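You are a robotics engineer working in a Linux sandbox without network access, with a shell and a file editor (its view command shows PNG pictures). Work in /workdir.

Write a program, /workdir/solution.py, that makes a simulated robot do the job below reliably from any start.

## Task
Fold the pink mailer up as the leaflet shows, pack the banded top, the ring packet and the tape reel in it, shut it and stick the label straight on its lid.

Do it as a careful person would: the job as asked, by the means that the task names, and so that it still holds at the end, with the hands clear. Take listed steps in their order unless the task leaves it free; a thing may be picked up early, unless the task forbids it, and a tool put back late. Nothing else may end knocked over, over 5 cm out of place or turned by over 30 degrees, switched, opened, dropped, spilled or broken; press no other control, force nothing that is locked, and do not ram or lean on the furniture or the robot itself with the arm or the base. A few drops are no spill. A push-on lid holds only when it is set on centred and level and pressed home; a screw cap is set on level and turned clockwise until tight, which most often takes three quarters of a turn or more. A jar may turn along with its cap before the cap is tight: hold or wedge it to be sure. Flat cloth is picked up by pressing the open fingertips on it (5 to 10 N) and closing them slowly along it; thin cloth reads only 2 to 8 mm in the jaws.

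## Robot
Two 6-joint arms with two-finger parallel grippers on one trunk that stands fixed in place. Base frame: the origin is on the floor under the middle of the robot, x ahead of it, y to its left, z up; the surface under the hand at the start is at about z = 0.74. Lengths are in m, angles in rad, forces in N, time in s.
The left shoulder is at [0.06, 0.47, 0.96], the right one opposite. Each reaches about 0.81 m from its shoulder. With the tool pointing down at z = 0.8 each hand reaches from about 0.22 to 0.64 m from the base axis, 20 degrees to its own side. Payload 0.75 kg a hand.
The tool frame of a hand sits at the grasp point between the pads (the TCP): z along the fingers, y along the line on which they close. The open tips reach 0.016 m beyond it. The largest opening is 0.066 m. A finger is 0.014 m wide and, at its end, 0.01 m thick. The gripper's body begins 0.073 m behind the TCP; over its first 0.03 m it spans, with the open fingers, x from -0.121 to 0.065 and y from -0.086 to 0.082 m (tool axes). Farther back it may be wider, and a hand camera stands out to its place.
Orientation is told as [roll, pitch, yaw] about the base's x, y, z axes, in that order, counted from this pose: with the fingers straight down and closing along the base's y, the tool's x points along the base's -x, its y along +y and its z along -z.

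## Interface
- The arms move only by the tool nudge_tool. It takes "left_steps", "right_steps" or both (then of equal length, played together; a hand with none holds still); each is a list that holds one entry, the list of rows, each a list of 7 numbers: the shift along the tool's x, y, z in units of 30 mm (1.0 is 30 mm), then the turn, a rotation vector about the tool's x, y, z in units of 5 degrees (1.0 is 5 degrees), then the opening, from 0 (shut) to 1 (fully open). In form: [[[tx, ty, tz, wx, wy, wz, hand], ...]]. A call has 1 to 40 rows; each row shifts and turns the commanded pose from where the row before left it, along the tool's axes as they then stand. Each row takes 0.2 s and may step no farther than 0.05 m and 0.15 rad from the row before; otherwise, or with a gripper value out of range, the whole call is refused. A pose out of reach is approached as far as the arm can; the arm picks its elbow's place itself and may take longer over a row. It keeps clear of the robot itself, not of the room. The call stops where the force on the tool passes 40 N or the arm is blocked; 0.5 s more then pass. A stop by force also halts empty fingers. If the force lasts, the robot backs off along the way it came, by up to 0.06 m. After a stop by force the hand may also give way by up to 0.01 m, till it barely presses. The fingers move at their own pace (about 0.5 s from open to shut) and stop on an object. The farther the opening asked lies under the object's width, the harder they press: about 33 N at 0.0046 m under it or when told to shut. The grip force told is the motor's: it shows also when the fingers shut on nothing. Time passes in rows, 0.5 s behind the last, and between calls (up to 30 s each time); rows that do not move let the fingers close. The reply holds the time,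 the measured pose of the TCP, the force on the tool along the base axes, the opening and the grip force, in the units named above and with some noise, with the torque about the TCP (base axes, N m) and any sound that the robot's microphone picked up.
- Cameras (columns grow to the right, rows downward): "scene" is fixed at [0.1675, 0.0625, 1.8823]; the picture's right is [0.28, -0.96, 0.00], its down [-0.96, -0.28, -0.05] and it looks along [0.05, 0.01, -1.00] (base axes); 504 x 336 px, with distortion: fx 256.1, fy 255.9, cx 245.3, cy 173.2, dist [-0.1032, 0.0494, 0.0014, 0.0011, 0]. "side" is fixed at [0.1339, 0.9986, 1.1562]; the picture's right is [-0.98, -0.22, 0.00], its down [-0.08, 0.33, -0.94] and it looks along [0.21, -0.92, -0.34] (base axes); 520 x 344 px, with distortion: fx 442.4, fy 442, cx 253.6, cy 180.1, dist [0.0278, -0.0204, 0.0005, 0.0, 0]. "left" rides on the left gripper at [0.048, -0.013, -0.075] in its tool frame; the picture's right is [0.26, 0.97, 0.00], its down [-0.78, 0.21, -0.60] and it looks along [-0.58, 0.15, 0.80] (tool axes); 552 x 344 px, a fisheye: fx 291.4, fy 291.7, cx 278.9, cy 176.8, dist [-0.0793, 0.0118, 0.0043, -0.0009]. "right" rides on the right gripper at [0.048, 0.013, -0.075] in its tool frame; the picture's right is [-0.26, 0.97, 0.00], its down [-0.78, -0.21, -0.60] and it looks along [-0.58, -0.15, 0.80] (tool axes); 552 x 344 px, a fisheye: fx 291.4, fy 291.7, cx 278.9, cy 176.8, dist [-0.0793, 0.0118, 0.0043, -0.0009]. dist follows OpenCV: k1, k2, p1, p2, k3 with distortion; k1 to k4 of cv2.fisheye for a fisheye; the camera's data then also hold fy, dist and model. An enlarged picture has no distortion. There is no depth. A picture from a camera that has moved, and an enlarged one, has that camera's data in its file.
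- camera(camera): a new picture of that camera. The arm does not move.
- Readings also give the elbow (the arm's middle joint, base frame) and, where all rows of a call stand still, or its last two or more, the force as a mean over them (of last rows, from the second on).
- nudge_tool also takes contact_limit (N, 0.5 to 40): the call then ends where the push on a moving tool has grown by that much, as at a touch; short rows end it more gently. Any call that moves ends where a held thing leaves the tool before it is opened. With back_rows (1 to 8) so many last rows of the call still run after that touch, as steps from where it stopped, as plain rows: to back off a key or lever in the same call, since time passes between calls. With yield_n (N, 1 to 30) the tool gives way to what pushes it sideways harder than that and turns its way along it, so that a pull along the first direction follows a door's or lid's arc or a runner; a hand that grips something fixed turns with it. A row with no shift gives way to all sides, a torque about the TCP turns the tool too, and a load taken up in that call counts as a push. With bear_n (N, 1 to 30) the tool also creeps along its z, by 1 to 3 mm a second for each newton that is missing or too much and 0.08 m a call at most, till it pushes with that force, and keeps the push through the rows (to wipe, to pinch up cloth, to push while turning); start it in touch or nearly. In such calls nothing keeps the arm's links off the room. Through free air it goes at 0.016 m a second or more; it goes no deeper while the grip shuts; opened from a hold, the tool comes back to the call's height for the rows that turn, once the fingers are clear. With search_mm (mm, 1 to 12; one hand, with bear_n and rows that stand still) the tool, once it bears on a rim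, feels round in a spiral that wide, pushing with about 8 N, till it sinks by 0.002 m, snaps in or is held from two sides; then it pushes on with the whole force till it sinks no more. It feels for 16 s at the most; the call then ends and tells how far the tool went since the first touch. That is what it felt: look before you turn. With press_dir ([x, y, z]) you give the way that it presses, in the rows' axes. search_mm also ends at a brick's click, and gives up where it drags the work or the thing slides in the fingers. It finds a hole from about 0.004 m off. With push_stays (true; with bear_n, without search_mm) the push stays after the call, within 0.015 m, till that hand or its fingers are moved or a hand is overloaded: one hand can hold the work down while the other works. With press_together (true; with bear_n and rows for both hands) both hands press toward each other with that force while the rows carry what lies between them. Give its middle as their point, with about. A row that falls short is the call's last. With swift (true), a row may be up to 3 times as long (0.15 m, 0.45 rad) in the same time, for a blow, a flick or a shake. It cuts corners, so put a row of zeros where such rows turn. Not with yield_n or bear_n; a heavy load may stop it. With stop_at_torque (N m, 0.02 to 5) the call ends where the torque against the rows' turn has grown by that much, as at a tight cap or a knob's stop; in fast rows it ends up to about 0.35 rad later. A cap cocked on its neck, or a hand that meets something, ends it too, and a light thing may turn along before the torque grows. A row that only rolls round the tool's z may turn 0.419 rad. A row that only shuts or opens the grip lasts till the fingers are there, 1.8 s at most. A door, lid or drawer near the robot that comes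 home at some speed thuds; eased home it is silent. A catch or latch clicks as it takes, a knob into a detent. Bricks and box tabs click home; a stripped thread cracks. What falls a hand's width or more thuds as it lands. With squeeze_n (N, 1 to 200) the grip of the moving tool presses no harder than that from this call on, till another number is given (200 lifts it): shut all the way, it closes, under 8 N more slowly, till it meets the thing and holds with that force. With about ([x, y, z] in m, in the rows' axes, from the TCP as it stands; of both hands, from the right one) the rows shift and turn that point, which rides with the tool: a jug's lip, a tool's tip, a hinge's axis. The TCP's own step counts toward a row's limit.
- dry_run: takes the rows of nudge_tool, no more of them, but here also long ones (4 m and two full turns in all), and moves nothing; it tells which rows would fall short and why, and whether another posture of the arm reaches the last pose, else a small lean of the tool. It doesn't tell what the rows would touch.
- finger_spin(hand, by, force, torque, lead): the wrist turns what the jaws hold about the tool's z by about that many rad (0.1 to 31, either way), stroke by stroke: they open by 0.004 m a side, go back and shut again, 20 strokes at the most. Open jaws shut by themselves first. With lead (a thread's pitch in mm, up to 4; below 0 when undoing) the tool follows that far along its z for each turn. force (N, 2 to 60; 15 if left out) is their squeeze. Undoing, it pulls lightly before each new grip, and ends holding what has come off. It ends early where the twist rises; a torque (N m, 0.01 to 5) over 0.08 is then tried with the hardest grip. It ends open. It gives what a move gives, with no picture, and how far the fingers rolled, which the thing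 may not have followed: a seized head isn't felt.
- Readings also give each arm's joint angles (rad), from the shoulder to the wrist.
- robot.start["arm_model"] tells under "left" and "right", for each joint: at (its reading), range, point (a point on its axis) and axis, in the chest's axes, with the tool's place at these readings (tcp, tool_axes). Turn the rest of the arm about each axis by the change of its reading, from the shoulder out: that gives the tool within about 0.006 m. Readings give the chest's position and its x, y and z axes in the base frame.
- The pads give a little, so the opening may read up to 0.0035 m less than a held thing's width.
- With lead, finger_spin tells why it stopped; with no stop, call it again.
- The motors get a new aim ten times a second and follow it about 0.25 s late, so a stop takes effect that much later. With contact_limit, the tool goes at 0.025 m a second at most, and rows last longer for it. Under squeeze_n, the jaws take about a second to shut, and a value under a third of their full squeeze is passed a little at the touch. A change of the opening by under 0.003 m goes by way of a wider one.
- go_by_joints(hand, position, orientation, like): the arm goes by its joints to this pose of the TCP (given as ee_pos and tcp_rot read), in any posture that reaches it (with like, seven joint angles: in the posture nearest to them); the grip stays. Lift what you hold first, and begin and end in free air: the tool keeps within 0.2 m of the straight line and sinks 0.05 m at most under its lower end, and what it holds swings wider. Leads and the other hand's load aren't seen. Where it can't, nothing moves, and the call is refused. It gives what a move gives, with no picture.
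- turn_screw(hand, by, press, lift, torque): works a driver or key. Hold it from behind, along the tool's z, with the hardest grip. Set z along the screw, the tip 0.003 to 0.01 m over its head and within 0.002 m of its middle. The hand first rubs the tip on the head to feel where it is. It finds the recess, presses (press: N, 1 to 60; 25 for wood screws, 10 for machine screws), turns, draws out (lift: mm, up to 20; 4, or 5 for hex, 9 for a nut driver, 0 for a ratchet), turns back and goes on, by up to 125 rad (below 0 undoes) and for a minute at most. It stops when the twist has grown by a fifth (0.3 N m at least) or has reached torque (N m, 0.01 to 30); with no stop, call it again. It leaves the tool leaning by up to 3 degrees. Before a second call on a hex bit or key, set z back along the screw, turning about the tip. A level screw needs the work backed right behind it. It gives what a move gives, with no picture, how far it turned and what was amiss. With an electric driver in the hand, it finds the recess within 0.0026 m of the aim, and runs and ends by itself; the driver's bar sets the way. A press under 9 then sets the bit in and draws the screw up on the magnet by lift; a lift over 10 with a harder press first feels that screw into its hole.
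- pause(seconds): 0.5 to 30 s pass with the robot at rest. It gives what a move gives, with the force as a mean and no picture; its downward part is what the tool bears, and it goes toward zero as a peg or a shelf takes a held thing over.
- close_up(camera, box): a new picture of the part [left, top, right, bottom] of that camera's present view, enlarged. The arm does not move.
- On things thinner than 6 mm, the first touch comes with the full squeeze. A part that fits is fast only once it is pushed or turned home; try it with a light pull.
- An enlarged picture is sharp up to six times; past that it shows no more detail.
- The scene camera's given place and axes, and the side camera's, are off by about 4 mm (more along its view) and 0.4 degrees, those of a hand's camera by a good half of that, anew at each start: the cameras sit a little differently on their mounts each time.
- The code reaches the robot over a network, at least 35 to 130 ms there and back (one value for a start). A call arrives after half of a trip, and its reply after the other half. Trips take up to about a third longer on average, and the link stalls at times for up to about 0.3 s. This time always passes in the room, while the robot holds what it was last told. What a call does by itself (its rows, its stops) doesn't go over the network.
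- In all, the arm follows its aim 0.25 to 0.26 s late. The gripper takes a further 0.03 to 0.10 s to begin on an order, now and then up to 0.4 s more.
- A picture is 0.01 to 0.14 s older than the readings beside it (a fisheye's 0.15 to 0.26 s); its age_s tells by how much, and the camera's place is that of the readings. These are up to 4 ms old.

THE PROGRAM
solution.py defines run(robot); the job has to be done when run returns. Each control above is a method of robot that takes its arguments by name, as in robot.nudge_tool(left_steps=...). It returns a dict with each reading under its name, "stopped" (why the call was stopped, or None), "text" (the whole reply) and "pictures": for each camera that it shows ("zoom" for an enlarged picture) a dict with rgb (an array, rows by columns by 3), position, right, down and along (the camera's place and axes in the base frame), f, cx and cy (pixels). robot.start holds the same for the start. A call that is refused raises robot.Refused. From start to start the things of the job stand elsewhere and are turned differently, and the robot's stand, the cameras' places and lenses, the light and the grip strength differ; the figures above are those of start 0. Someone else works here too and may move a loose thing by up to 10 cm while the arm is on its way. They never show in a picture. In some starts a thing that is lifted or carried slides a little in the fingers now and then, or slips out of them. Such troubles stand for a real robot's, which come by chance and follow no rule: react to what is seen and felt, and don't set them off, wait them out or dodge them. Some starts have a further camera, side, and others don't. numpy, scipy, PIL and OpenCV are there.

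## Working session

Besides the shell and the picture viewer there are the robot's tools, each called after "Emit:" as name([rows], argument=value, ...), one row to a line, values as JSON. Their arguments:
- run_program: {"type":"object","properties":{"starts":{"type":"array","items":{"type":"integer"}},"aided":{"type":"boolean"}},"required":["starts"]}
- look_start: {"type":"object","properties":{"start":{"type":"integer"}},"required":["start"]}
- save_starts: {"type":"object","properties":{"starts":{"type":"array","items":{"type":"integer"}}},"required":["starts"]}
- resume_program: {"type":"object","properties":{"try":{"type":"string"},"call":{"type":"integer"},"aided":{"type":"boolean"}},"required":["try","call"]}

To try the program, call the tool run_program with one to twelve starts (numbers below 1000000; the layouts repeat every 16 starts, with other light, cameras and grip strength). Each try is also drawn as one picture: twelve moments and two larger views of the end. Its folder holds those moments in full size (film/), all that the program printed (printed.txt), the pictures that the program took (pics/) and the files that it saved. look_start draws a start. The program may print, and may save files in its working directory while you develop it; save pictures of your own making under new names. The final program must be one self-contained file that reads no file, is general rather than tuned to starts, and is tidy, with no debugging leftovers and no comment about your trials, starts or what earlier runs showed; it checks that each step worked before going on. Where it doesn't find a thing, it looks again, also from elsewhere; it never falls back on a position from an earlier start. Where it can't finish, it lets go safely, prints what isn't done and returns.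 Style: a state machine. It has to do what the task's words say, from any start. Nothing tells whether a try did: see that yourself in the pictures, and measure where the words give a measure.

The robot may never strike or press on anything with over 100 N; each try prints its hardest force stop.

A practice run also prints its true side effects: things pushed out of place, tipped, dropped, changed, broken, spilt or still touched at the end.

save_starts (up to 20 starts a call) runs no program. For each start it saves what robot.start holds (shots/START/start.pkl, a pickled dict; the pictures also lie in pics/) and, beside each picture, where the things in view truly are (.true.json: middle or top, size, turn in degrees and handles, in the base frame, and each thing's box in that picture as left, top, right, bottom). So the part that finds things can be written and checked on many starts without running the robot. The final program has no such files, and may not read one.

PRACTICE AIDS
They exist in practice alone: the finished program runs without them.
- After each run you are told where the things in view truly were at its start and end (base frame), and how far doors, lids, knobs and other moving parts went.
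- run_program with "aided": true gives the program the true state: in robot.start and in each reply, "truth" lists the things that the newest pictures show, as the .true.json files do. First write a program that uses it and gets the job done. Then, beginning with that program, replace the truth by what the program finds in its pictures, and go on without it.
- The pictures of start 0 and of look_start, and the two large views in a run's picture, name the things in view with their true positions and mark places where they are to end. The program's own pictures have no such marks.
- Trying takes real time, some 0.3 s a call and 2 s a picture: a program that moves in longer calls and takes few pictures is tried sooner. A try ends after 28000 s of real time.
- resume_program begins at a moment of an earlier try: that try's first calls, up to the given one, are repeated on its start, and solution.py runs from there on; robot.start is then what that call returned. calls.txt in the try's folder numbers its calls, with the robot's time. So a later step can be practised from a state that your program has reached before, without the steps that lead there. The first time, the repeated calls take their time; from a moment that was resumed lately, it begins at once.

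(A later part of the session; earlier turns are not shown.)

Emit:
run_program(starts=[120,121,122,123,124,125,126,127,128,129,130,131], aided=true)

```text
start 120: the program ran to its end; ended at 1024 s after 515 calls; force stops 0; side effects: none; picture: runs/113_start120/film.png
truly, at the start (base frame, m): pink mailer middle [0.299, 0.013, 0.741], turned -63.0 degrees; banded top middle [0.469, 0.357, 0.757], turned -84.0 degrees; pink mailer inside top [0.302, 0.015, 0.743], turned -63.0 degrees; ring packet middle [0.395, 0.529, 0.748], turned 124.0 degrees; tape reel middle [0.325, 0.326, 0.757], turned -88.0 degrees; label middle [0.326, -0.347, 0.815], turned -88.0 degrees; small green board middle [0.399, 0.354, 0.744], turned -88.0 degrees; pink mailer left lid wing middle [0.403, 0.178, 0.741], turned to 0.0 degrees (shut 90.0, open 0.0); pink mailer front wall middle [0.223, -0.026, 0.741], turned to -0.0 degrees (shut 90.0, open 0.0); pink mailer right front ear middle [0.27, -0.116, 0.741], turned to -0.0 degrees (shut 90.0, open 0.0); pink mailer right outer wall middle [0.354, -0.094, 0.741], turned to -0.0 degrees (shut 90.0, open 0.0); pink mailer back wall middle [0.375, 0.052, 0.741], turned to -0.0 degrees (shut 90.0, open 0.0); pink mailer left back ear middle [0.327, 0.142, 0.741], turned to 0.0 degrees (shut 90.0, open 0.0); pink mailer right wall top middle [0.372, -0.129, 0.741], turned to 0.0 degrees (shut 90.0, open 0.0); pink mailer right back ear middle [0.42, -0.039, 0.741], turned to 0.0 degrees (shut 90.0, open 0.0); pink mailer left front ear middle [0.178, 0.065, 0.741], turned to -0.0 degrees (shut 90.0, open 0.0)
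truly, at the end (base frame, m): pink mailer middle [0.36, 0.031, 0.741], turned -96.0 degrees; label middle [0.36, 0.006, 0.814], turned -96.0 degrees; pink mailer left wall top middle [0.368, 0.111, 0.814], turned to 94.0 degrees (shut 90.0, open 0.0); pink mailer left lid wing middle [0.37, 0.101, 0.786], turned to 92.3 degrees (shut 90.0, open 0.0); pink mailer left outer wall middle [0.368, 0.114, 0.778], turned to 89.6 degrees (shut 90.0, open 0.0); pink mailer left front ear middle [0.337, 0.114, 0.778], turned to 89.6 degrees (shut 90.0, open 0.0); pink mailer left inner wall middle [0.367, 0.107, 0.778], turned to 85.4 degrees (shut 90.0, open 0.0); pink mailer lid middle [0.36, 0.031, 0.812], turned to 91.7 degrees (shut 90.0, open 0.0); small green board middle [0.396, 0.353, 0.744], turned -88.0 degrees; label feeder middle [0.367, -0.345, 0.777], turned -88.0 degrees; pink mailer tuck flap middle [0.313, 0.035, 0.777], turned to 87.8 degrees (shut 90.0, open 0.0); pink mailer front wall middle [0.307, 0.036, 0.777], turned to 84.4 degrees (shut 90.0, open 0.0); pink mailer back wall middle [0.408, 0.026, 0.778], turned to 91.0 degrees (shut 90.0, open 0.0); pink mailer right wall top middle [0.351, -0.049, 0.815], turned to 87.8 degrees (shut 90.0, open 0.0); pink mailer right lid wing middle [0.355, -0.04, 0.786], turned to 92.2 degrees (shut 90.0, open 0.0); pink mailer right inner wall middle [0.352, -0.045, 0.779], turned to 91.7 degrees (shut 90.0, open 0.0)
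truly, parts that move: pink mailer left lid wing turns from 90 (shut) to 0 (open) degrees: 0 at the start, -15.2 to 162.9 on the way, 92.3 at the end; pink mailer front wall turns from 90 (shut) to 0 (open) degrees: -0 at the start, -0 to 140.4 on the way, 84.4 at the end; pink mailer right front ear turns from 90 (shut) to 0 (open) degrees: -0 at the start, -7.9 to 158.4 on the way, 89.8 at the end; pink mailer right outer wall turns from 90 (shut) to 0 (open) degrees: -0 at the start, -1.6 to 90.2 on the way, 89.6 at the end; pink mailer back wall turns from 90 (shut) to 0 (open) degrees: -0 at the start, -0.7 to 91.1 on the way, 91 at the end; pink mailer left back ear turns from 90 (shut) to 0 (open) degrees: 0 at the start, -14.4 to 146.2 on the way, 89.4 at the end; pink mailer right wall top turns from 90 (shut) to 0 (open) degrees: 0 at the start, -1.2 to 93.2 on the way, 87.8 at the end; pink mailer right back ear turns from 90 (shut) to 0 (open) degrees: 0 at the start, -14.4 to 148.4 on the way, 89.4 at the end
The mailer is packed, shut and labelled.

start 121: the program ran to its end; ended at 1005 s after 490 calls; force stops 0; side effects: none; picture: runs/113_start121/film.png
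truly, at the start (base frame, m): pink mailer middle [0.355, 0.087, 0.741], turned -82.0 degrees; banded top middle [0.426, 0.525, 0.754], turned 14.0 degrees; pink mailer inside top [0.359, 0.087, 0.743], turned -82.0 degrees; ring packet middle [0.505, 0.423, 0.757], turned -113.0 degrees; tape reel middle [0.426, 0.397, 0.757], turned -105.0 degrees; label middle [0.374, -0.325, 0.815], turned -90.0 degrees; pink mailer right outer wall middle [0.371, -0.032, 0.741], turned to -0.0 degrees (shut 90.0, open 0.0); pink mailer right wall top middle [0.377, -0.072, 0.741], turned to 0.0 degrees (shut 90.0, open 0.0); pink mailer right front ear middle [0.285, -0.026, 0.741], turned to -0.0 degrees (shut 90.0, open 0.0); pink mailer right inner wall middle [0.382, -0.11, 0.741], turned to 0.0 degrees (shut 90.0, open 0.0); pink mailer right back ear middle [0.452, -0.003, 0.741], turned to 0.0 degrees (shut 90.0, open 0.0); pink mailer front wall middle [0.27, 0.075, 0.741], turned to -0.0 degrees (shut 90.0, open 0.0); pink mailer back wall middle [0.439, 0.098, 0.741], turned to -0.0 degrees (shut 90.0, open 0.0); pink mailer right lid wing middle [0.535, 0.012, 0.741], turned to 0.0 degrees (shut 90.0, open 0.0); pink mailer left front ear middle [0.258, 0.176, 0.741], turned to -0.0 degrees (shut 90.0, open 0.0); pink mailer lid middle [0.522, 0.11, 0.741], turned to -0.0 degrees (shut 90.0, open 0.0)
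truly, at the end (base frame, m): pink mailer middle [0.346, 0.03, 0.741], turned -95.0 degrees; label middle [0.347, 0.007, 0.814], turned -95.0 degrees; pink mailer left wall top middle [0.353, 0.11, 0.814], turned to 92.8 degrees (shut 90.0, open 0.0); pink mailer left lid wing middle [0.355, 0.101, 0.786], turned to 90.8 degrees (shut 90.0, open 0.0); pink mailer left outer wall middle [0.353, 0.113, 0.778], turned to 89.6 degrees (shut 90.0, open 0.0); pink mailer left inner wall middle [0.353, 0.106, 0.779], turned to 86.7 degrees (shut 90.0, open 0.0); pink mailer left front ear middle [0.322, 0.112, 0.778], turned to 89.4 degrees (shut 90.0, open 0.0); pink mailer lid middle [0.346, 0.03, 0.812], turned to 91.7 degrees (shut 90.0, open 0.0); pink mailer back wall middle [0.394, 0.026, 0.778], turned to 91.0 degrees (shut 90.0, open 0.0); pink mailer tuck flap middle [0.3, 0.034, 0.777], turned to 87.9 degrees (shut 90.0, open 0.0); pink mailer front wall middle [0.294, 0.035, 0.777], turned to 84.6 degrees (shut 90.0, open 0.0); label feeder middle [0.415, -0.325, 0.777], turned -90.0 degrees; pink mailer right wall top middle [0.339, -0.05, 0.814], turned to 94.2 degrees (shut 90.0, open 0.0); pink mailer right lid wing middle [0.342, -0.042, 0.786], turned to 90.9 degrees (shut 90.0, open 0.0); small green board middle [0.505, 0.402, 0.744], turned -105.0 degrees; pink mailer right inner wall middle [0.339, -0.046, 0.778], turned to 85.2 degrees (shut 90.0, open 0.0)
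truly, parts that move: pink mailer right outer wall turns from 90 (shut) to 0 (open) degrees: -0 at the start, -1 to 90 on the way, 89.6 at the end; pink mailer right wall top turns from 90 (shut) to 0 (open) degrees: 0 at the start, -2 to 94.9 on the way, 94.2 at the end; pink mailer right front ear turns from 90 (shut) to 0 (open) degrees: -0 at the start, -6.9 to 159.2 on the way, 89.4 at the end; pink mailer right inner wall turns from 90 (shut) to 0 (open) degrees: 0 at the start, -0.1 to 110.8 on the way, 85.2 at the end; pink mailer right back ear turns from 90 (shut) to 0 (open) degrees: 0 at the start, -16.4 to 150 on the way, 89.4 at the end; pink mailer front wall turns from 90 (shut) to 0 (open) degrees: -0 at the start, -0 to 140 on the way, 84.6 at the end; pink mailer back wall turns from 90 (shut) to 0 (open) degrees: -0 at the start, -0.7 to 92.8 on the way, 91 at the end; pink mailer right lid wing turns from 90 (shut) to 0 (open) degrees: 0 at the start, -9.8 to 161.2 on the way, 90.9 at the end
The mailer is packed, shut and labelled.

start 122: the program ran to its end; ended at 1052 s after 530 calls; force stops 0; side effects: none; picture: runs/113_start122/film.png
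truly, at the start (base frame, m): pink mailer middle [0.326, 0.057, 0.741], turned -69.0 degrees; banded top middle [0.422, 0.396, 0.757], turned -81.0 degrees; pink mailer inside top [0.33, 0.059, 0.743], turned -69.0 degrees; ring packet middle [0.268, 0.511, 0.748], turned -83.0 degrees; tape reel middle [0.279, 0.359, 0.757], turned -85.0 degrees; label middle [0.274, -0.325, 0.815], turned -90.0 degrees; pink mailer right outer wall middle [0.369, -0.055, 0.741], turned to -0.0 degrees (shut 90.0, open 0.0); small green board middle [0.352, 0.39, 0.744], turned -85.0 degrees; pink mailer right wall top middle [0.383, -0.092, 0.741], turned to 0.0 degrees (shut 90.0, open 0.0); pink mailer right back ear middle [0.441, -0.007, 0.741], turned to 0.0 degrees (shut 90.0, open 0.0); pink mailer right front ear middle [0.284, -0.068, 0.741], turned to -0.0 degrees (shut 90.0, open 0.0); pink mailer back wall middle [0.406, 0.088, 0.741], turned to -0.0 degrees (shut 90.0, open 0.0); pink mailer front wall middle [0.247, 0.027, 0.741], turned to -0.0 degrees (shut 90.0, open 0.0); pink mailer right inner wall middle [0.397, -0.128, 0.741], turned to 0.0 degrees (shut 90.0, open 0.0); pink mailer right lid wing middle [0.518, 0.026, 0.741], turned to 0.0 degrees (shut 90.0, open 0.0); pink mailer lid middle [0.484, 0.118, 0.741], turned to -0.0 degrees (shut 90.0, open 0.0)
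truly, at the end (base frame, m): pink mailer middle [0.369, 0.043, 0.741], turned -105.0 degrees; banded top middle [0.374, 0.043, 0.751], turned -105.0 degrees; pink mailer inside top [0.373, 0.042, 0.743], turned -105.0 degrees; ring packet middle [0.376, 0.04, 0.768], turned 165.0 degrees; tape reel middle [0.371, 0.041, 0.784], turned -128.0 degrees; label middle [0.274, -0.325, 0.815], turned -90.0 degrees; label feeder middle [0.315, -0.325, 0.777], turned -90.0 degrees; small green board middle [0.352, 0.39, 0.744], turned -85.0 degrees; skirt on a hanger middle [0.498, -0.725, 1.092], turned -178.0 degrees; pink mailer left lid wing middle [0.408, 0.106, 0.861], turned to 92.4 degrees (shut 90.0, open 0.0); pink mailer left wall top middle [0.389, 0.121, 0.814], turned to 91.8 degrees (shut 90.0, open 0.0); pink mailer left front ear middle [0.363, 0.128, 0.777], turned to 89.4 degrees (shut 90.0, open 0.0); pink mailer left outer wall middle [0.39, 0.124, 0.778], turned to 89.6 degrees (shut 90.0, open 0.0); pink mailer tuck flap middle [0.39, 0.038, 0.929], turned to 54.2 degrees (shut 90.0, open 0.0); pink mailer left inner wall middle [0.388, 0.117, 0.779], turned to 87.6 degrees (shut 90.0, open 0.0); pink mailer right lid wing middle [0.372, -0.032, 0.861], turned to 89.9 degrees (shut 90.0, open 0.0)
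truly, parts that move: pink mailer right outer wall turns from 90 (shut) to 0 (open) degrees: -0 at the start, -0.6 to 90.4 on the way, 89.7 at the end; pink mailer right wall top turns from 90 (shut) to 0 (open) degrees: 0 at the start, -1 to 98 on the way, 84.2 at the end; pink mailer right back ear turns from 90 (shut) to 0 (open) degrees: 0 at the start, -11.2 to 148.1 on the way, 89.4 at the end; pink mailer right front ear turns from 90 (shut) to 0 (open) degrees: -0 at the start, -5.9 to 157.7 on the way, 89.7 at the end; pink mailer back wall turns from 90 (shut) to 0 (open) degrees: -0 at the start, -0.7 to 93.2 on the way, 90.4 at the end; pink mailer front wall turns from 90 (shut) to 0 (open) degrees: -0 at the start, -0 to 139.1 on the way, 89.6 at the end; pink mailer right inner wall turns from 90 (shut) to 0 (open) degrees: 0 at the start, -0.1 to 111.4 on the way, 95.2 at the end; pink mailer right lid wing turns from 90 (shut) to 0 (open) degrees: 0 at the start, -7.7 to 160.5 on the way, 89.9 at the end
Stopped: the left wing of the lid is not folded.
Not done: shut the lid; stick the label on; get the label straight.

start 123: the program ran to its end; ended at 1022 s after 517 calls; force stops 0; side effects: none; picture: runs/113_start123/film.png
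truly, at the start (base frame, m): pink mailer middle [0.348, -0.078, 0.741], turned -119.0 degrees; banded top middle [0.537, 0.413, 0.754], turned -3.0 degrees; pink mailer inside top [0.352, -0.08, 0.743], turned -119.0 degrees; ring packet middle [0.422, 0.336, 0.757], turned -95.0 degrees; tape reel middle [0.354, 0.288, 0.757], turned -87.0 degrees; label middle [0.325, -0.364, 0.815], turned -91.0 degrees; pink mailer front wall middle [0.274, -0.037, 0.741], turned to -0.0 degrees (shut 90.0, open 0.0); pink mailer back wall middle [0.423, -0.12, 0.741], turned to -0.0 degrees (shut 90.0, open 0.0); pink mailer right outer wall middle [0.29, -0.183, 0.741], turned to -0.0 degrees (shut 90.0, open 0.0); pink mailer right front ear middle [0.225, -0.126, 0.741], turned to -0.0 degrees (shut 90.0, open 0.0); pink mailer right back ear middle [0.372, -0.208, 0.741], turned to 0.0 degrees (shut 90.0, open 0.0); pink mailer right wall top middle [0.271, -0.218, 0.741], turned to 0.0 degrees (shut 90.0, open 0.0); pink mailer left outer wall middle [0.406, 0.027, 0.741], turned to -0.0 degrees (shut 90.0, open 0.0); pink mailer left front ear middle [0.324, 0.051, 0.741], turned to -0.0 degrees (shut 90.0, open 0.0); pink mailer left back ear middle [0.471, -0.03, 0.741], turned to 0.0 degrees (shut 90.0, open 0.0); pink mailer right inner wall middle [0.252, -0.252, 0.741], turned to 0.0 degrees (shut 90.0, open 0.0)
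truly, at the end (base frame, m): pink mailer middle [0.354, 0.018, 0.741], turned -93.0 degrees; ring packet middle [0.359, 0.018, 0.768], turned 177.0 degrees; tape reel middle [0.361, 0.016, 0.784], turned -121.0 degrees; label middle [0.354, -0.006, 0.814], turned -92.0 degrees; pink mailer left wall top middle [0.358, 0.098, 0.814], turned to 94.5 degrees (shut 90.0, open 0.0); pink mailer left lid wing middle [0.361, 0.09, 0.786], turned to 89.3 degrees (shut 90.0, open 0.0); pink mailer left outer wall middle [0.358, 0.101, 0.778], turned to 89.7 degrees (shut 90.0, open 0.0); pink mailer left front ear middle [0.327, 0.099, 0.778], turned to 89.6 degrees (shut 90.0, open 0.0); pink mailer left inner wall middle [0.358, 0.094, 0.778], turned to 84.9 degrees (shut 90.0, open 0.0); pink mailer left back ear middle [0.385, 0.097, 0.776], turned to 89.4 degrees (shut 90.0, open 0.0); pink mailer lid middle [0.355, 0.018, 0.812], turned to 91.8 degrees (shut 90.0, open 0.0); small green board middle [0.428, 0.316, 0.744], turned -87.0 degrees; label feeder middle [0.365, -0.365, 0.777], turned -91.0 degrees; pink mailer tuck flap middle [0.308, 0.02, 0.777], turned to 87.8 degrees (shut 90.0, open 0.0); pink mailer back wall middle [0.403, 0.016, 0.778], turned to 91.0 degrees (shut 90.0, open 0.0); pink mailer front wall middle [0.302, 0.02, 0.777], turned to 84.6 degrees (shut 90.0, open 0.0)
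truly, parts that move: pink mailer front wall turns from 90 (shut) to 0 (open) degrees: -0 at the start, -0 to 142.1 on the way, 84.6 at the end; pink mailer back wall turns from 90 (shut) to 0 (open) degrees: -0 at the start, -0.6 to 91.1 on the way, 91 at the end; pink mailer right outer wall turns from 90 (shut) to 0 (open) degrees: -0 at the start, -0.7 to 90.3 on the way, 89.6 at the end; pink mailer right front ear turns from 90 (shut) to 0 (open) degrees: -0 at the start, -11.5 to 158.5 on the way, 89.5 at the end; pink mailer right back ear turns from 90 (shut) to 0 (open) degrees: 0 at the start, -18.3 to 150 on the way, 89.4 at the end; pink mailer right wall top turns from 90 (shut) to 0 (open) degrees: 0 at the start, -1.8 to 95.9 on the way, 90.6 at the end; pink mailer left outer wall turns from 90 (shut) to 0 (open) degrees: -0 at the start, -0.4 to 90.4 on the way, 89.7 at the end; pink mailer left front ear turns from 90 (shut) to 0 (open) degrees: -0 at the start, -11.5 to 162.1 on the way, 89.6 at the end
The mailer is packed, shut and labelled.

start 124: the program ran to its end; ended at 1102 s after 529 calls; force stops 0; side effects: none; picture: runs/113_start124/film.png
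truly, at the start (base frame, m): pink mailer middle [0.313, -0.024, 0.741], turned -114.0 degrees; banded top middle [0.413, 0.353, 0.757], turned -89.0 degrees; pink mailer inside top [0.317, -0.026, 0.743], turned -114.0 degrees; ring packet middle [0.277, 0.513, 0.748], turned 108.0 degrees; tape reel middle [0.267, 0.335, 0.757], turned -93.0 degrees; label middle [0.275, -0.325, 0.815], turned -90.0 degrees; pink mailer front wall middle [0.236, 0.011, 0.741], turned to -0.0 degrees (shut 90.0, open 0.0); pink mailer left front ear middle [0.279, 0.103, 0.741], turned to -0.0 degrees (shut 90.0, open 0.0); pink mailer left outer wall middle [0.363, 0.085, 0.741], turned to -0.0 degrees (shut 90.0, open 0.0); pink mailer back wall middle [0.392, -0.059, 0.741], turned to -0.0 degrees (shut 90.0, open 0.0); pink mailer right front ear middle [0.195, -0.082, 0.741], turned to -0.0 degrees (shut 90.0, open 0.0); pink mailer right outer wall middle [0.264, -0.133, 0.741], turned to -0.0 degrees (shut 90.0, open 0.0); pink mailer left back ear middle [0.432, 0.034, 0.741], turned to 0.0 degrees (shut 90.0, open 0.0); pink mailer left wall top middle [0.379, 0.122, 0.741], turned to 0.0 degrees (shut 90.0, open 0.0); pink mailer right back ear middle [0.348, -0.151, 0.741], turned to 0.0 degrees (shut 90.0, open 0.0); pink mailer right wall top middle [0.248, -0.17, 0.741], turned to 0.0 degrees (shut 90.0, open 0.0)
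truly, at the end (base frame, m): pink mailer middle [0.362, 0.047, 0.741], turned -96.0 degrees; tape reel middle [0.367, 0.047, 0.784], turned -114.0 degrees; label middle [0.359, 0.025, 0.814], turned -96.0 degrees; pink mailer left wall top middle [0.371, 0.127, 0.814], turned to 91.7 degrees (shut 90.0, open 0.0); pink mailer left lid wing middle [0.373, 0.119, 0.786], turned to 89.9 degrees (shut 90.0, open 0.0); pink mailer left outer wall middle [0.371, 0.13, 0.778], turned to 89.6 degrees (shut 90.0, open 0.0); pink mailer left inner wall middle [0.37, 0.123, 0.779], turned to 87.8 degrees (shut 90.0, open 0.0); pink mailer left front ear middle [0.343, 0.13, 0.777], turned to 89.4 degrees (shut 90.0, open 0.0); pink mailer lid middle [0.362, 0.047, 0.812], turned to 91.7 degrees (shut 90.0, open 0.0); small green board middle [0.343, 0.356, 0.744], turned -93.0 degrees; label feeder middle [0.315, -0.325, 0.777], turned -90.0 degrees; pink mailer front wall middle [0.313, 0.053, 0.778], turned to 89.2 degrees (shut 90.0, open 0.0); pink mailer back wall middle [0.41, 0.042, 0.778], turned to 91.0 degrees (shut 90.0, open 0.0); pink mailer tuck flap middle [0.316, 0.052, 0.777], turned to 87.9 degrees (shut 90.0, open 0.0); pink mailer right wall top middle [0.353, -0.032, 0.814], turned to 93.8 degrees (shut 90.0, open 0.0); pink mailer right lid wing middle [0.357, -0.025, 0.786], turned to 89.6 degrees (shut 90.0, open 0.0)
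truly, parts that move: pink mailer front wall turns from 90 (shut) to 0 (open) degrees: -0 at the start, -0 to 139.7 on the way, 89.2 at the end; pink mailer left front ear turns from 90 (shut) to 0 (open) degrees: -0 at the start, -6.7 to 157.4 on the way, 89.4 at the end; pink mailer left outer wall turns from 90 (shut) to 0 (open) degrees: -0 at the start, -0.5 to 90.5 on the way, 89.6 at the end; pink mailer back wall turns from 90 (shut) to 0 (open) degrees: -0 at the start, -0.5 to 92.8 on the way, 91 at the end; pink mailer right front ear turns from 90 (shut) to 0 (open) degrees: -0 at the start, -6.7 to 156.7 on the way, 89.8 at the end; pink mailer right outer wall turns from 90 (shut) to 0 (open) degrees: -0 at the start, -0.5 to 90.4 on the way, 89.7 at the end; pink mailer left back ear turns from 90 (shut) to 0 (open) degrees: 0 at the start, -13.8 to 147.6 on the way, 89.4 at the end; pink mailer left wall top turns from 90 (shut) to 0 (open) degrees: 0 at the start, -3.5 to 92.2 on the way, 91.7 at the end
The mailer is packed, shut and labelled.

start 125: the program ran to its end; ended at 1015 s after 502 calls; force stops 0; side effects: none; picture: runs/113_start125/film.png
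truly, at the start (base frame, m): pink mailer middle [0.296, -0.115, 0.741], turned -110.0 degrees; banded top middle [0.424, 0.33, 0.757], turned -87.0 degrees; pink mailer inside top [0.3, -0.117, 0.743], turned -110.0 degrees; ring packet middle [0.349, 0.351, 0.757], turned -99.0 degrees; tape reel middle [0.279, 0.306, 0.757], turned -91.0 degrees; label middle [0.274, -0.425, 0.815], turned -90.0 degrees; pink mailer back wall middle [0.377, -0.144, 0.741], turned to -0.0 degrees (shut 90.0, open 0.0); pink mailer left back ear middle [0.41, -0.048, 0.741], turned to 0.0 degrees (shut 90.0, open 0.0); pink mailer left outer wall middle [0.337, -0.002, 0.741], turned to -0.0 degrees (shut 90.0, open 0.0); pink mailer front wall middle [0.216, -0.087, 0.741], turned to -0.0 degrees (shut 90.0, open 0.0); pink mailer left wall top middle [0.35, 0.035, 0.741], turned to 0.0 degrees (shut 90.0, open 0.0); pink mailer left front ear middle [0.251, 0.008, 0.741], turned to -0.0 degrees (shut 90.0, open 0.0); pink mailer lid middle [0.456, -0.172, 0.741], turned to -0.0 degrees (shut 90.0, open 0.0); pink mailer left lid wing middle [0.488, -0.079, 0.741], turned to 0.0 degrees (shut 90.0, open 0.0); pink mailer right back ear middle [0.341, -0.239, 0.741], turned to 0.0 degrees (shut 90.0, open 0.0); pink mailer right outer wall middle [0.256, -0.228, 0.741], turned to -0.0 degrees (shut 90.0, open 0.0)
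truly, at the end (base frame, m): pink mailer middle [0.356, 0.023, 0.741], turned -95.0 degrees; label middle [0.354, 0.0, 0.814], turned -95.0 degrees; pink mailer left wall top middle [0.363, 0.103, 0.814], turned to 94.5 degrees (shut 90.0, open 0.0); pink mailer left lid wing middle [0.365, 0.093, 0.786], turned to 93.9 degrees (shut 90.0, open 0.0); pink mailer left outer wall middle [0.363, 0.107, 0.778], turned to 89.7 degrees (shut 90.0, open 0.0); pink mailer left inner wall middle [0.362, 0.1, 0.778], turned to 84.9 degrees (shut 90.0, open 0.0); pink mailer left front ear middle [0.332, 0.106, 0.778], turned to 89.4 degrees (shut 90.0, open 0.0); pink mailer lid middle [0.356, 0.023, 0.812], turned to 91.7 degrees (shut 90.0, open 0.0); label feeder middle [0.315, -0.425, 0.777], turned -90.0 degrees; small green board middle [0.354, 0.331, 0.744], turned -91.0 degrees; pink mailer back wall middle [0.404, 0.019, 0.778], turned to 91.0 degrees (shut 90.0, open 0.0); pink mailer tuck flap middle [0.309, 0.028, 0.777], turned to 87.8 degrees (shut 90.0, open 0.0); pink mailer front wall middle [0.303, 0.028, 0.777], turned to 84.5 degrees (shut 90.0, open 0.0); pink mailer right wall top middle [0.348, -0.056, 0.815], turned to 84.0 degrees (shut 90.0, open 0.0); pink mailer right lid wing middle [0.352, -0.048, 0.786], turned to 92.2 degrees (shut 90.0, open 0.0); pink mailer right inner wall middle [0.349, -0.053, 0.78], turned to 95.4 degrees (shut 90.0, open 0.0)
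truly, parts that move: pink mailer back wall turns from 90 (shut) to 0 (open) degrees: -0 at the start, -0.7 to 92.9 on the way, 91 at the end; pink mailer left back ear turns from 90 (shut) to 0 (open) degrees: 0 at the start, -15 to 147.6 on the way, 89.4 at the end; pink mailer left outer wall turns from 90 (shut) to 0 (open) degrees: -0 at the start, -1 to 90.4 on the way, 89.7 at the end; pink mailer front wall turns from 90 (shut) to 0 (open) degrees: -0 at the start, -0 to 140.9 on the way, 84.5 at the end; pink mailer left wall top turns from 90 (shut) to 0 (open) degrees: 0 at the start, -1.3 to 94.8 on the way, 94.5 at the end; pink mailer left front ear turns from 90 (shut) to 0 (open) degrees: -0 at the start, -8.8 to 158.8 on the way, 89.4 at the end; pink mailer lid turns from 90 (shut) to 0 (open) degrees: -0 at the start, -1.4 to 91.8 on the way, 91.7 at the end; pink mailer left lid wing turns from 90 (shut) to 0 (open) degrees: 0 at the start, -18.2 to 164.3 on the way, 93.9 at the end
The mailer is packed, shut and labelled.

start 126: the program ran to its end; ended at 1129 s after 549 calls; force stops 0; side effects: none; picture: runs/113_start126/film.png
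truly, at the start (base frame, m): pink mailer middle [0.318, 0.046, 0.741], turned -69.0 degrees; banded top middle [0.425, 0.42, 0.757], turned -86.0 degrees; pink mailer inside top [0.322, 0.048, 0.743], turned -69.0 degrees; ring packet middle [0.468, 0.588, 0.748], turned 168.0 degrees; tape reel middle [0.261, 0.298, 0.75], turned -71.0 degrees; label middle [0.325, -0.275, 0.815], turned -90.0 degrees; pink mailer front wall middle [0.239, 0.016, 0.741], turned to -0.0 degrees (shut 90.0, open 0.0); pink mailer left front ear middle [0.204, 0.112, 0.741], turned to -0.0 degrees (shut 90.0, open 0.0); pink mailer right front ear middle [0.275, -0.078, 0.741], turned to -0.0 degrees (shut 90.0, open 0.0); pink mailer left outer wall middle [0.276, 0.159, 0.742], turned to 0.0 degrees (shut 90.0, open 0.0); pink mailer back wall middle [0.398, 0.076, 0.741], turned to -0.0 degrees (shut 90.0, open 0.0); pink mailer right outer wall middle [0.36, -0.066, 0.741], turned to -0.0 degrees (shut 90.0, open 0.0); small green board middle [0.355, 0.42, 0.744], turned -90.0 degrees; pink mailer left back ear middle [0.361, 0.171, 0.741], turned to 0.0 degrees (shut 90.0, open 0.0); pink mailer left wall top middle [0.262, 0.196, 0.742], turned to -0.0 degrees (shut 90.0, open 0.0); pink mailer right back ear middle [0.433, -0.019, 0.741], turned to 0.0 degrees (shut 90.0, open 0.0)
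truly, at the end (base frame, m): pink mailer middle [0.351, 0.029, 0.741], turned -97.0 degrees; banded top middle [0.356, 0.03, 0.751], turned -97.0 degrees; ring packet middle [0.354, 0.029, 0.768], turned -7.0 degrees; tape reel middle [0.354, 0.028, 0.784], turned 134.0 degrees; label middle [0.35, 0.006, 0.814], turned -97.0 degrees; pink mailer left wall top middle [0.362, 0.109, 0.814], turned to 92.7 degrees (shut 90.0, open 0.0); pink mailer left lid wing middle [0.363, 0.099, 0.786], turned to 94.0 degrees (shut 90.0, open 0.0); pink mailer left outer wall middle [0.362, 0.112, 0.778], turned to 89.6 degrees (shut 90.0, open 0.0); pink mailer left front ear middle [0.331, 0.113, 0.779], turned to 89.5 degrees (shut 90.0, open 0.0); pink mailer left inner wall middle [0.361, 0.105, 0.779], turned to 86.7 degrees (shut 90.0, open 0.0); pink mailer lid middle [0.352, 0.029, 0.812], turned to 91.8 degrees (shut 90.0, open 0.0); pink mailer tuck flap middle [0.305, 0.036, 0.777], turned to 87.7 degrees (shut 90.0, open 0.0); pink mailer front wall middle [0.299, 0.036, 0.777], turned to 83.9 degrees (shut 90.0, open 0.0); pink mailer back wall middle [0.399, 0.023, 0.778], turned to 91.0 degrees (shut 90.0, open 0.0); label feeder middle [0.365, -0.275, 0.777], turned -90.0 degrees; small green board middle [0.355, 0.42, 0.744], turned -90.0 degrees
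truly, parts that move: pink mailer front wall turns from 90 (shut) to 0 (open) degrees: -0 at the start, -0 to 140.1 on the way, 83.9 at the end; pink mailer left front ear turns from 90 (shut) to 0 (open) degrees: -0 at the start, -7.1 to 159.5 on the way, 89.5 at the end; pink mailer right front ear turns from 90 (shut) to 0 (open) degrees: -0 at the start, -7.1 to 158.6 on the way, 89.5 at the end; pink mailer left outer wall turns from 90 (shut) to 0 (open) degrees: 0 at the start, -0.8 to 90.4 on the way, 89.6 at the end; pink mailer back wall turns from 90 (shut) to 0 (open) degrees: -0 at the start, -0.6 to 91.1 on the way, 91 at the end; pink mailer right outer wall turns from 90 (shut) to 0 (open) degrees: -0 at the start, -2 to 90.3 on the way, 89.6 at the end; pink mailer left back ear turns from 90 (shut) to 0 (open) degrees: 0 at the start, -14.5 to 148.6 on the way, 89.4 at the end; pink mailer left wall top turns from 90 (shut) to 0 (open) degrees: -0 at the start, -1.7 to 93.5 on the way, 92.7 at the end
The mailer is packed, shut and labelled.

start 127: the program ran to its end; ended at 1085 s after 547 calls; force stops 13, the hardest at 56 N; side effects: none; picture: runs/113_start127/film.png
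truly, at the start (base frame, m): pink mailer middle [0.36, 0.106, 0.741], turned -61.0 degrees; banded top middle [0.475, 0.413, 0.757], turned -85.0 degrees; pink mailer inside top [0.364, 0.107, 0.743], turned -61.0 degrees; ring packet middle [0.474, 0.567, 0.748], turned -56.0 degrees; tape reel middle [0.33, 0.386, 0.757], turned -89.0 degrees; label middle [0.374, -0.275, 0.815], turned -90.0 degrees; pink mailer front wall middle [0.286, 0.064, 0.741], turned to 0.0 degrees (shut 90.0, open 0.0); pink mailer right front ear middle [0.336, -0.024, 0.741], turned to -0.0 degrees (shut 90.0, open 0.0); pink mailer left inner wall middle [0.264, 0.279, 0.741], turned to 0.0 degrees (shut 90.0, open 0.0); pink mailer left front ear middle [0.237, 0.154, 0.741], turned to -0.0 degrees (shut 90.0, open 0.0); pink mailer right outer wall middle [0.418, 0.001, 0.741], turned to -0.0 degrees (shut 90.0, open 0.0); small green board middle [0.405, 0.412, 0.744], turned -89.0 degrees; pink mailer left wall top middle [0.283, 0.245, 0.741], turned to 0.0 degrees (shut 90.0, open 0.0); pink mailer left back ear middle [0.384, 0.235, 0.741], turned to 0.0 degrees (shut 90.0, open 0.0); pink mailer right wall top middle [0.438, -0.034, 0.741], turned to 0.0 degrees (shut 90.0, open 0.0); pink mailer left outer wall middle [0.302, 0.211, 0.741], turned to -0.0 degrees (shut 90.0, open 0.0)
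truly, at the end (base frame, m): pink mailer middle [0.366, 0.023, 0.741], turned -95.0 degrees; banded top middle [0.371, 0.023, 0.751], turned -95.0 degrees; pink mailer inside top [0.37, 0.023, 0.743], turned -95.0 degrees; ring packet middle [0.37, 0.022, 0.768], turned 174.0 degrees; tape reel middle [0.372, 0.02, 0.784], turned -140.0 degrees; label middle [0.373, -0.27, 0.815], turned -92.0 degrees; small green board middle [0.405, 0.412, 0.744], turned -89.0 degrees; label feeder middle [0.413, -0.272, 0.777], turned -92.0 degrees; pink mailer left lid wing middle [0.405, 0.091, 0.862], turned to 91.3 degrees (shut 90.0, open 0.0); skirt on a hanger middle [0.598, -0.675, 1.092], turned -178.0 degrees; pink mailer left wall top middle [0.373, 0.103, 0.814], turned to 94.5 degrees (shut 90.0, open 0.0); pink mailer left outer wall middle [0.374, 0.107, 0.778], turned to 89.6 degrees (shut 90.0, open 0.0); pink mailer right lid wing middle [0.391, -0.052, 0.862], turned to 88.1 degrees (shut 90.0, open 0.0); pink mailer left inner wall middle [0.373, 0.099, 0.778], turned to 84.9 degrees (shut 90.0, open 0.0); pink mailer tuck flap middle [0.403, 0.02, 0.93], turned to 54.0 degrees (shut 90.0, open 0.0); pink mailer left back ear middle [0.404, 0.1, 0.778], turned to 89.4 degrees (shut 90.0, open 0.0)
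truly, parts that move: pink mailer front wall turns from 90 (shut) to 0 (open) degrees: 0 at the start, 0 to 139 on the way, 90.6 at the end; pink mailer right front ear turns from 90 (shut) to 0 (open) degrees: -0 at the start, -5.8 to 160.7 on the way, 89.4 at the end; pink mailer left inner wall turns from 90 (shut) to 0 (open) degrees: 0 at the start, 0 to 110.9 on the way, 84.9 at the end; pink mailer left front ear turns from 90 (shut) to 0 (open) degrees: -0 at the start, -5.8 to 156.9 on the way, 89.4 at the end; pink mailer right outer wall turns from 90 (shut) to 0 (open) degrees: -0 at the start, -0.7 to 90.4 on the way, 89.6 at the end; pink mailer left wall top turns from 90 (shut) to 0 (open) degrees: 0 at the start, -0.7 to 94.7 on the way, 94.5 at the end; pink mailer left back ear turns from 90 (shut) to 0 (open) degrees: 0 at the start, -14.6 to 145.5 on the way, 89.4 at the end; pink mailer right wall top turns from 90 (shut) to 0 (open) degrees: 0 at the start, -3 to 94.8 on the way, 94.4 at the end
Stopped: stopped in row 4 (right hand): the force on the tool passed its limit at 51 N (the readings are from after the stop); the commanded pose is now the measured one.
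Not done: shut the lid; stick the label on; get the label straight.

start 128: the program ran to its end; ended at 1048 s after 520 calls; force stops 0; side effects: none; picture: runs/113_start128/film.png
truly, at the start (base frame, m): pink mailer middle [0.26, 0.005, 0.741], turned -114.0 degrees; banded top middle [0.398, 0.374, 0.757], turned -94.0 degrees; pink mailer inside top [0.264, 0.003, 0.743], turned -114.0 degrees; ring packet middle [0.309, 0.486, 0.748], turned 176.0 degrees; tape reel middle [0.251, 0.37, 0.757], turned -98.0 degrees; label middle [0.276, -0.337, 0.815], turned -91.0 degrees; pink mailer back wall middle [0.339, -0.03, 0.741], turned to -0.0 degrees (shut 90.0, open 0.0); pink mailer right back ear middle [0.296, -0.122, 0.741], turned to 0.0 degrees (shut 90.0, open 0.0); pink mailer left back ear middle [0.379, 0.063, 0.741], turned to 0.0 degrees (shut 90.0, open 0.0); pink mailer right outer wall middle [0.211, -0.105, 0.741], turned to -0.0 degrees (shut 90.0, open 0.0); pink mailer front wall middle [0.183, 0.04, 0.741], turned to -0.0 degrees (shut 90.0, open 0.0); pink mailer left outer wall middle [0.309, 0.115, 0.741], turned to -0.0 degrees (shut 90.0, open 0.0); pink mailer lid middle [0.415, -0.064, 0.741], turned to -0.0 degrees (shut 90.0, open 0.0); small green board middle [0.329, 0.384, 0.744], turned -98.0 degrees; pink mailer right front ear middle [0.142, -0.053, 0.741], turned to -0.0 degrees (shut 90.0, open 0.0); pink mailer right wall top middle [0.195, -0.141, 0.741], turned to 0.0 degrees (shut 90.0, open 0.0)
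truly, at the end (base frame, m): pink mailer middle [0.356, 0.034, 0.741], turned -100.0 degrees; label middle [0.354, 0.012, 0.814], turned -100.0 degrees; pink mailer left wall top middle [0.369, 0.113, 0.815], turned to 81.2 degrees (shut 90.0, open 0.0); pink mailer left lid wing middle [0.371, 0.104, 0.786], turned to 89.4 degrees (shut 90.0, open 0.0); pink mailer left outer wall middle [0.37, 0.116, 0.778], turned to 89.7 degrees (shut 90.0, open 0.0); pink mailer left inner wall middle [0.369, 0.109, 0.78], turned to 98.2 degrees (shut 90.0, open 0.0); pink mailer left front ear middle [0.342, 0.117, 0.777], turned to 89.6 degrees (shut 90.0, open 0.0); pink mailer lid middle [0.356, 0.034, 0.812], turned to 91.8 degrees (shut 90.0, open 0.0); label feeder middle [0.316, -0.338, 0.777], turned -92.0 degrees; pink mailer back wall middle [0.403, 0.026, 0.778], turned to 91.0 degrees (shut 90.0, open 0.0); pink mailer front wall middle [0.307, 0.042, 0.778], turned to 89.2 degrees (shut 90.0, open 0.0); pink mailer tuck flap middle [0.31, 0.041, 0.777], turned to 87.8 degrees (shut 90.0, open 0.0); small green board middle [0.329, 0.384, 0.744], turned -98.0 degrees; pink mailer right wall top middle [0.342, -0.045, 0.815], turned to 88.7 degrees (shut 90.0, open 0.0); pink mailer right lid wing middle [0.346, -0.037, 0.786], turned to 91.0 degrees (shut 90.0, open 0.0); pink mailer right inner wall middle [0.343, -0.042, 0.779], turned to 90.7 degrees (shut 90.0, open 0.0)
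truly, parts that move: pink mailer back wall turns from 90 (shut) to 0 (open) degrees: -0 at the start, -0.7 to 92.1 on the way, 91 at the end; pink mailer right back ear turns from 90 (shut) to 0 (open) degrees: 0 at the start, -13 to 152.4 on the way, 89.5 at the end; pink mailer left back ear turns from 90 (shut) to 0 (open) degrees: 0 at the start, -13 to 146.2 on the way, 89.4 at the end; pink mailer right outer wall turns from 90 (shut) to 0 (open) degrees: -0 at the start, -0.9 to 90.3 on the way, 89.6 at the end; pink mailer front wall turns from 90 (shut) to 0 (open) degrees: -0 at the start, -0 to 140 on the way, 89.2 at the end; pink mailer left outer wall turns from 90 (shut) to 0 (open) degrees: -0 at the start, -0.8 to 90.3 on the way, 89.7 at the end; pink mailer lid turns from 90 (shut) to 0 (open) degrees: -0 at the start, -1.3 to 91.8 on the way, 91.8 at the end; pink mailer right front ear turns from 90 (shut) to 0 (open) degrees: -0 at the start, -7 to 155.6 on the way, 89.8 at the end
The mailer is packed, shut and labelled.

start 129: the program ran to its end; ended at 1152 s after 580 calls; force stops 0; side effects: none; picture: runs/113_start129/film.png
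truly, at the start (base frame, m): pink mailer middle [0.307, 0.043, 0.741], turned -75.0 degrees; banded top middle [0.451, 0.558, 0.748], turned 163.0 degrees; pink mailer inside top [0.311, 0.044, 0.743], turned -75.0 degrees; ring packet middle [0.35, 0.44, 0.757], turned -98.0 degrees; tape reel middle [0.263, 0.293, 0.75], turned 0.0 degrees; label middle [0.329, -0.308, 0.815], turned -92.0 degrees; pink mailer front wall middle [0.225, 0.021, 0.741], turned to -0.0 degrees (shut 90.0, open 0.0); pink mailer right front ear middle [0.251, -0.076, 0.741], turned to -0.0 degrees (shut 90.0, open 0.0); pink mailer right outer wall middle [0.337, -0.073, 0.741], turned to -0.0 degrees (shut 90.0, open 0.0); pink mailer back wall middle [0.39, 0.065, 0.741], turned to -0.0 degrees (shut 90.0, open 0.0); pink mailer right wall top middle [0.347, -0.112, 0.741], turned to 0.0 degrees (shut 90.0, open 0.0); pink mailer right back ear middle [0.414, -0.034, 0.741], turned to 0.0 degrees (shut 90.0, open 0.0); pink mailer left front ear middle [0.2, 0.12, 0.741], turned to -0.0 degrees (shut 90.0, open 0.0); pink mailer left outer wall middle [0.277, 0.159, 0.742], turned to 0.0 degrees (shut 90.0, open 0.0); pink mailer right inner wall middle [0.357, -0.149, 0.741], turned to 0.0 degrees (shut 90.0, open 0.0); pink mailer left back ear middle [0.362, 0.163, 0.741], turned to 0.0 degrees (shut 90.0, open 0.0)
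truly, at the end (base frame, m): pink mailer middle [0.355, 0.024, 0.741], turned -96.0 degrees; tape reel middle [0.359, 0.024, 0.784], turned -56.0 degrees; label middle [0.353, 0.003, 0.814], turned -96.0 degrees; pink mailer left wall top middle [0.363, 0.104, 0.814], turned to 92.8 degrees (shut 90.0, open 0.0); pink mailer left lid wing middle [0.365, 0.094, 0.786], turned to 92.6 degrees (shut 90.0, open 0.0); pink mailer left outer wall middle [0.364, 0.107, 0.778], turned to 89.6 degrees (shut 90.0, open 0.0); pink mailer left front ear middle [0.332, 0.107, 0.779], turned to 89.4 degrees (shut 90.0, open 0.0); pink mailer left inner wall middle [0.363, 0.1, 0.779], turned to 86.7 degrees (shut 90.0, open 0.0); pink mailer lid middle [0.355, 0.024, 0.812], turned to 91.7 degrees (shut 90.0, open 0.0); pink mailer tuck flap middle [0.308, 0.029, 0.777], turned to 87.8 degrees (shut 90.0, open 0.0); pink mailer front wall middle [0.302, 0.03, 0.777], turned to 83.8 degrees (shut 90.0, open 0.0); pink mailer back wall middle [0.403, 0.019, 0.778], turned to 91.0 degrees (shut 90.0, open 0.0); label feeder middle [0.369, -0.309, 0.777], turned -92.0 degrees; small green board middle [0.355, 0.42, 0.744], turned -90.0 degrees; pink mailer right wall top middle [0.346, -0.056, 0.814], turned to 92.0 degrees (shut 90.0, open 0.0); pink mailer right lid wing middle [0.35, -0.047, 0.786], turned to 91.4 degrees (shut 90.0, open 0.0)
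truly, parts that move: pink mailer front wall turns from 90 (shut) to 0 (open) degrees: -0 at the start, -0 to 140.4 on the way, 83.8 at the end; pink mailer right front ear turns from 90 (shut) to 0 (open) degrees: -0 at the start, -7.8 to 158.6 on the way, 89.5 at the end; pink mailer right outer wall turns from 90 (shut) to 0 (open) degrees: -0 at the start, -1.1 to 90.3 on the way, 89.6 at the end; pink mailer back wall turns from 90 (shut) to 0 (open) degrees: -0 at the start, -0.7 to 91.1 on the way, 91 at the end; pink mailer right wall top turns from 90 (shut) to 0 (open) degrees: 0 at the start, -3.6 to 95.7 on the way, 92 at the end; pink mailer right back ear turns from 90 (shut) to 0 (open) degrees: 0 at the start, -19.5 to 151.2 on the way, 89.4 at the end; pink mailer left front ear turns from 90 (shut) to 0 (open) degrees: -0 at the start, -7.8 to 158.1 on the way, 89.4 at the end; pink mailer left outer wall turns from 90 (shut) to 0 (open) degrees: 0 at the start, -1.4 to 90.5 on the way, 89.6 at the end
The mailer is packed, shut and labelled.

start 130: the program ran to its end; ended at 1131 s after 526 calls; force stops 0; side effects: none; picture: runs/113_start130/film.png
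truly, at the start (base frame, m): pink mailer middle [0.247, -0.004, 0.741], turned -64.0 degrees; banded top middle [0.423, 0.333, 0.757], turned -91.0 degrees; pink mailer inside top [0.251, -0.002, 0.743], turned -64.0 degrees; ring packet middle [0.35, 0.359, 0.757], turned -103.0 degrees; tape reel middle [0.276, 0.321, 0.757], turned -95.0 degrees; label middle [0.274, -0.375, 0.815], turned -90.0 degrees; small green board middle [0.353, 0.339, 0.744], turned -95.0 degrees; pink mailer right outer wall middle [0.299, -0.112, 0.741], turned to -0.0 degrees (shut 90.0, open 0.0); pink mailer back wall middle [0.324, 0.033, 0.741], turned to -0.0 degrees (shut 90.0, open 0.0); pink mailer right back ear middle [0.367, -0.059, 0.741], turned to 0.0 degrees (shut 90.0, open 0.0); pink mailer front wall middle [0.17, -0.041, 0.741], turned to -0.0 degrees (shut 90.0, open 0.0); pink mailer right wall top middle [0.316, -0.148, 0.741], turned to 0.0 degrees (shut 90.0, open 0.0); pink mailer right front ear middle [0.215, -0.132, 0.741], turned to -0.0 degrees (shut 90.0, open 0.0); pink mailer right inner wall middle [0.333, -0.183, 0.741], turned to 0.0 degrees (shut 90.0, open 0.0); pink mailer lid middle [0.4, 0.07, 0.741], turned to -0.0 degrees (shut 90.0, open 0.0); pink mailer right lid wing middle [0.441, -0.02, 0.741], turned to 0.0 degrees (shut 90.0, open 0.0)
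truly, at the end (base frame, m): pink mailer middle [0.359, 0.022, 0.741], turned -97.0 degrees; label middle [0.358, -0.001, 0.814], turned -94.0 degrees; pink mailer left wall top middle [0.368, 0.102, 0.814], turned to 94.5 degrees (shut 90.0, open 0.0); pink mailer left lid wing middle [0.37, 0.092, 0.786], turned to 93.4 degrees (shut 90.0, open 0.0); pink mailer left outer wall middle [0.368, 0.105, 0.778], turned to 89.6 degrees (shut 90.0, open 0.0); pink mailer left inner wall middle [0.368, 0.098, 0.778], turned to 84.9 degrees (shut 90.0, open 0.0); pink mailer left front ear middle [0.337, 0.105, 0.778], turned to 89.4 degrees (shut 90.0, open 0.0); pink mailer lid middle [0.359, 0.022, 0.812], turned to 91.7 degrees (shut 90.0, open 0.0); label feeder middle [0.315, -0.374, 0.777], turned -91.0 degrees; small green board middle [0.353, 0.339, 0.744], turned -95.0 degrees; pink mailer back wall middle [0.407, 0.017, 0.778], turned to 91.0 degrees (shut 90.0, open 0.0); pink mailer tuck flap middle [0.313, 0.027, 0.777], turned to 87.8 degrees (shut 90.0, open 0.0); pink mailer front wall middle [0.307, 0.028, 0.777], turned to 84.5 degrees (shut 90.0, open 0.0); pink mailer right wall top middle [0.35, -0.058, 0.814], turned to 94.1 degrees (shut 90.0, open 0.0); pink mailer right lid wing middle [0.354, -0.049, 0.786], turned to 92.6 degrees (shut 90.0, open 0.0); pink mailer right inner wall middle [0.35, -0.054, 0.778], turned to 85.3 degrees (shut 90.0, open 0.0)
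truly, parts that move: pink mailer right outer wall turns from 90 (shut) to 0 (open) degrees: -0 at the start, -0.7 to 90.3 on the way, 89.6 at the end; pink mailer back wall turns from 90 (shut) to 0 (open) degrees: -0 at the start, -0.6 to 92.8 on the way, 91 at the end; pink mailer right back ear turns from 90 (shut) to 0 (open) degrees: 0 at the start, -22.6 to 151.9 on the way, 89.4 at the end; pink mailer front wall turns from 90 (shut) to 0 (open) degrees: -0 at the start, -0 to 141.6 on the way, 84.5 at the end; pink mailer right wall top turns from 90 (shut) to 0 (open) degrees: 0 at the start, -2.7 to 97.1 on the way, 94.1 at the end; pink mailer right front ear turns from 90 (shut) to 0 (open) degrees: -0 at the start, -10.4 to 159.2 on the way, 89.4 at the end; pink mailer right inner wall turns from 90 (shut) to 0 (open) degrees: 0 at the start, -0.1 to 110.6 on the way, 85.3 at the end; pink mailer lid turns from 90 (shut) to 0 (open) degrees: -0 at the start, -0.8 to 91.8 on the way, 91.7 at the end
The mailer is packed, shut and labelled.

start 131: the program ran to its end; ended at 1102 s after 541 calls; force stops 0; side effects: none; picture: runs/113_start131/film.png
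truly, at the start (base frame, m): pink mailer middle [0.327, -0.014, 0.741], turned -125.0 degrees; banded top middle [0.421, 0.354, 0.757], turned -90.0 degrees; pink mailer inside top [0.33, -0.016, 0.743], turned -125.0 degrees; ring packet middle [0.439, 0.49, 0.748], turned -4.0 degrees; tape reel middle [0.275, 0.341, 0.757], turned -94.0 degrees; label middle [0.324, -0.325, 0.815], turned -90.0 degrees; pink mailer back wall middle [0.397, -0.063, 0.741], turned to -0.0 degrees (shut 90.0, open 0.0); pink mailer left outer wall middle [0.396, 0.084, 0.741], turned to -0.0 degrees (shut 90.0, open 0.0); pink mailer front wall middle [0.257, 0.035, 0.741], turned to -0.0 degrees (shut 90.0, open 0.0); pink mailer left back ear middle [0.454, 0.021, 0.741], turned to 0.0 degrees (shut 90.0, open 0.0); pink mailer left front ear middle [0.317, 0.118, 0.741], turned to -0.0 degrees (shut 90.0, open 0.0); pink mailer left wall top middle [0.419, 0.117, 0.741], turned to 0.0 degrees (shut 90.0, open 0.0); small green board middle [0.352, 0.36, 0.744], turned -94.0 degrees; pink mailer right outer wall middle [0.258, -0.112, 0.741], turned to -0.0 degrees (shut 90.0, open 0.0); pink mailer right back ear middle [0.337, -0.145, 0.741], turned to 0.0 degrees (shut 90.0, open 0.0); pink mailer right front ear middle [0.2, -0.048, 0.741], turned to -0.0 degrees (shut 90.0, open 0.0)
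truly, at the end (base frame, m): pink mailer middle [0.345, 0.032, 0.741], turned -96.0 degrees; ring packet middle [0.348, 0.03, 0.768], turned 174.0 degrees; tape reel middle [0.351, 0.033, 0.784], turned -131.0 degrees; label middle [0.346, 0.008, 0.814], turned -95.0 degrees; pink mailer left wall top middle [0.353, 0.112, 0.814], turned to 94.4 degrees (shut 90.0, open 0.0); pink mailer left lid wing middle [0.355, 0.102, 0.786], turned to 93.9 degrees (shut 90.0, open 0.0); pink mailer left outer wall middle [0.354, 0.115, 0.778], turned to 89.6 degrees (shut 90.0, open 0.0); pink mailer left inner wall middle [0.353, 0.108, 0.778], turned to 85.0 degrees (shut 90.0, open 0.0); pink mailer left front ear middle [0.323, 0.115, 0.778], turned to 89.4 degrees (shut 90.0, open 0.0); pink mailer lid middle [0.345, 0.032, 0.812], turned to 91.7 degrees (shut 90.0, open 0.0); small green board middle [0.352, 0.36, 0.744], turned -94.0 degrees; pink mailer back wall middle [0.393, 0.027, 0.778], turned to 91.0 degrees (shut 90.0, open 0.0); pink mailer tuck flap middle [0.299, 0.037, 0.777], turned to 87.8 degrees (shut 90.0, open 0.0); pink mailer front wall middle [0.293, 0.037, 0.777], turned to 84.6 degrees (shut 90.0, open 0.0); label feeder middle [0.365, -0.325, 0.777], turned -90.0 degrees; pink mailer right wall top middle [0.337, -0.048, 0.814], turned to 90.7 degrees (shut 90.0, open 0.0)
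truly, parts that move: pink mailer back wall turns from 90 (shut) to 0 (open) degrees: -0 at the start, -0.6 to 92.8 on the way, 91 at the end; pink mailer left outer wall turns from 90 (shut) to 0 (open) degrees: -0 at the start, -0.5 to 90.5 on the way, 89.6 at the end; pink mailer front wall turns from 90 (shut) to 0 (open) degrees: -0 at the start, -0 to 139.8 on the way, 84.6 at the end; pink mailer left back ear turns from 90 (shut) to 0 (open) degrees: 0 at the start, -15 to 149.8 on the way, 89.4 at the end; pink mailer left front ear turns from 90 (shut) to 0 (open) degrees: -0 at the start, -6.7 to 158.8 on the way, 89.4 at the end; pink mailer left wall top turns from 90 (shut) to 0 (open) degrees: 0 at the start, -4.3 to 94.9 on the way, 94.4 at the end; pink mailer right outer wall turns from 90 (shut) to 0 (open) degrees: -0 at the start, -2.1 to 90.3 on the way, 89.6 at the end; pink mailer right back ear turns from 90 (shut) to 0 (open) degrees: 0 at the start, -15 to 154.9 on the way, 89.4 at the end
The mailer is packed, shut and labelled.
```

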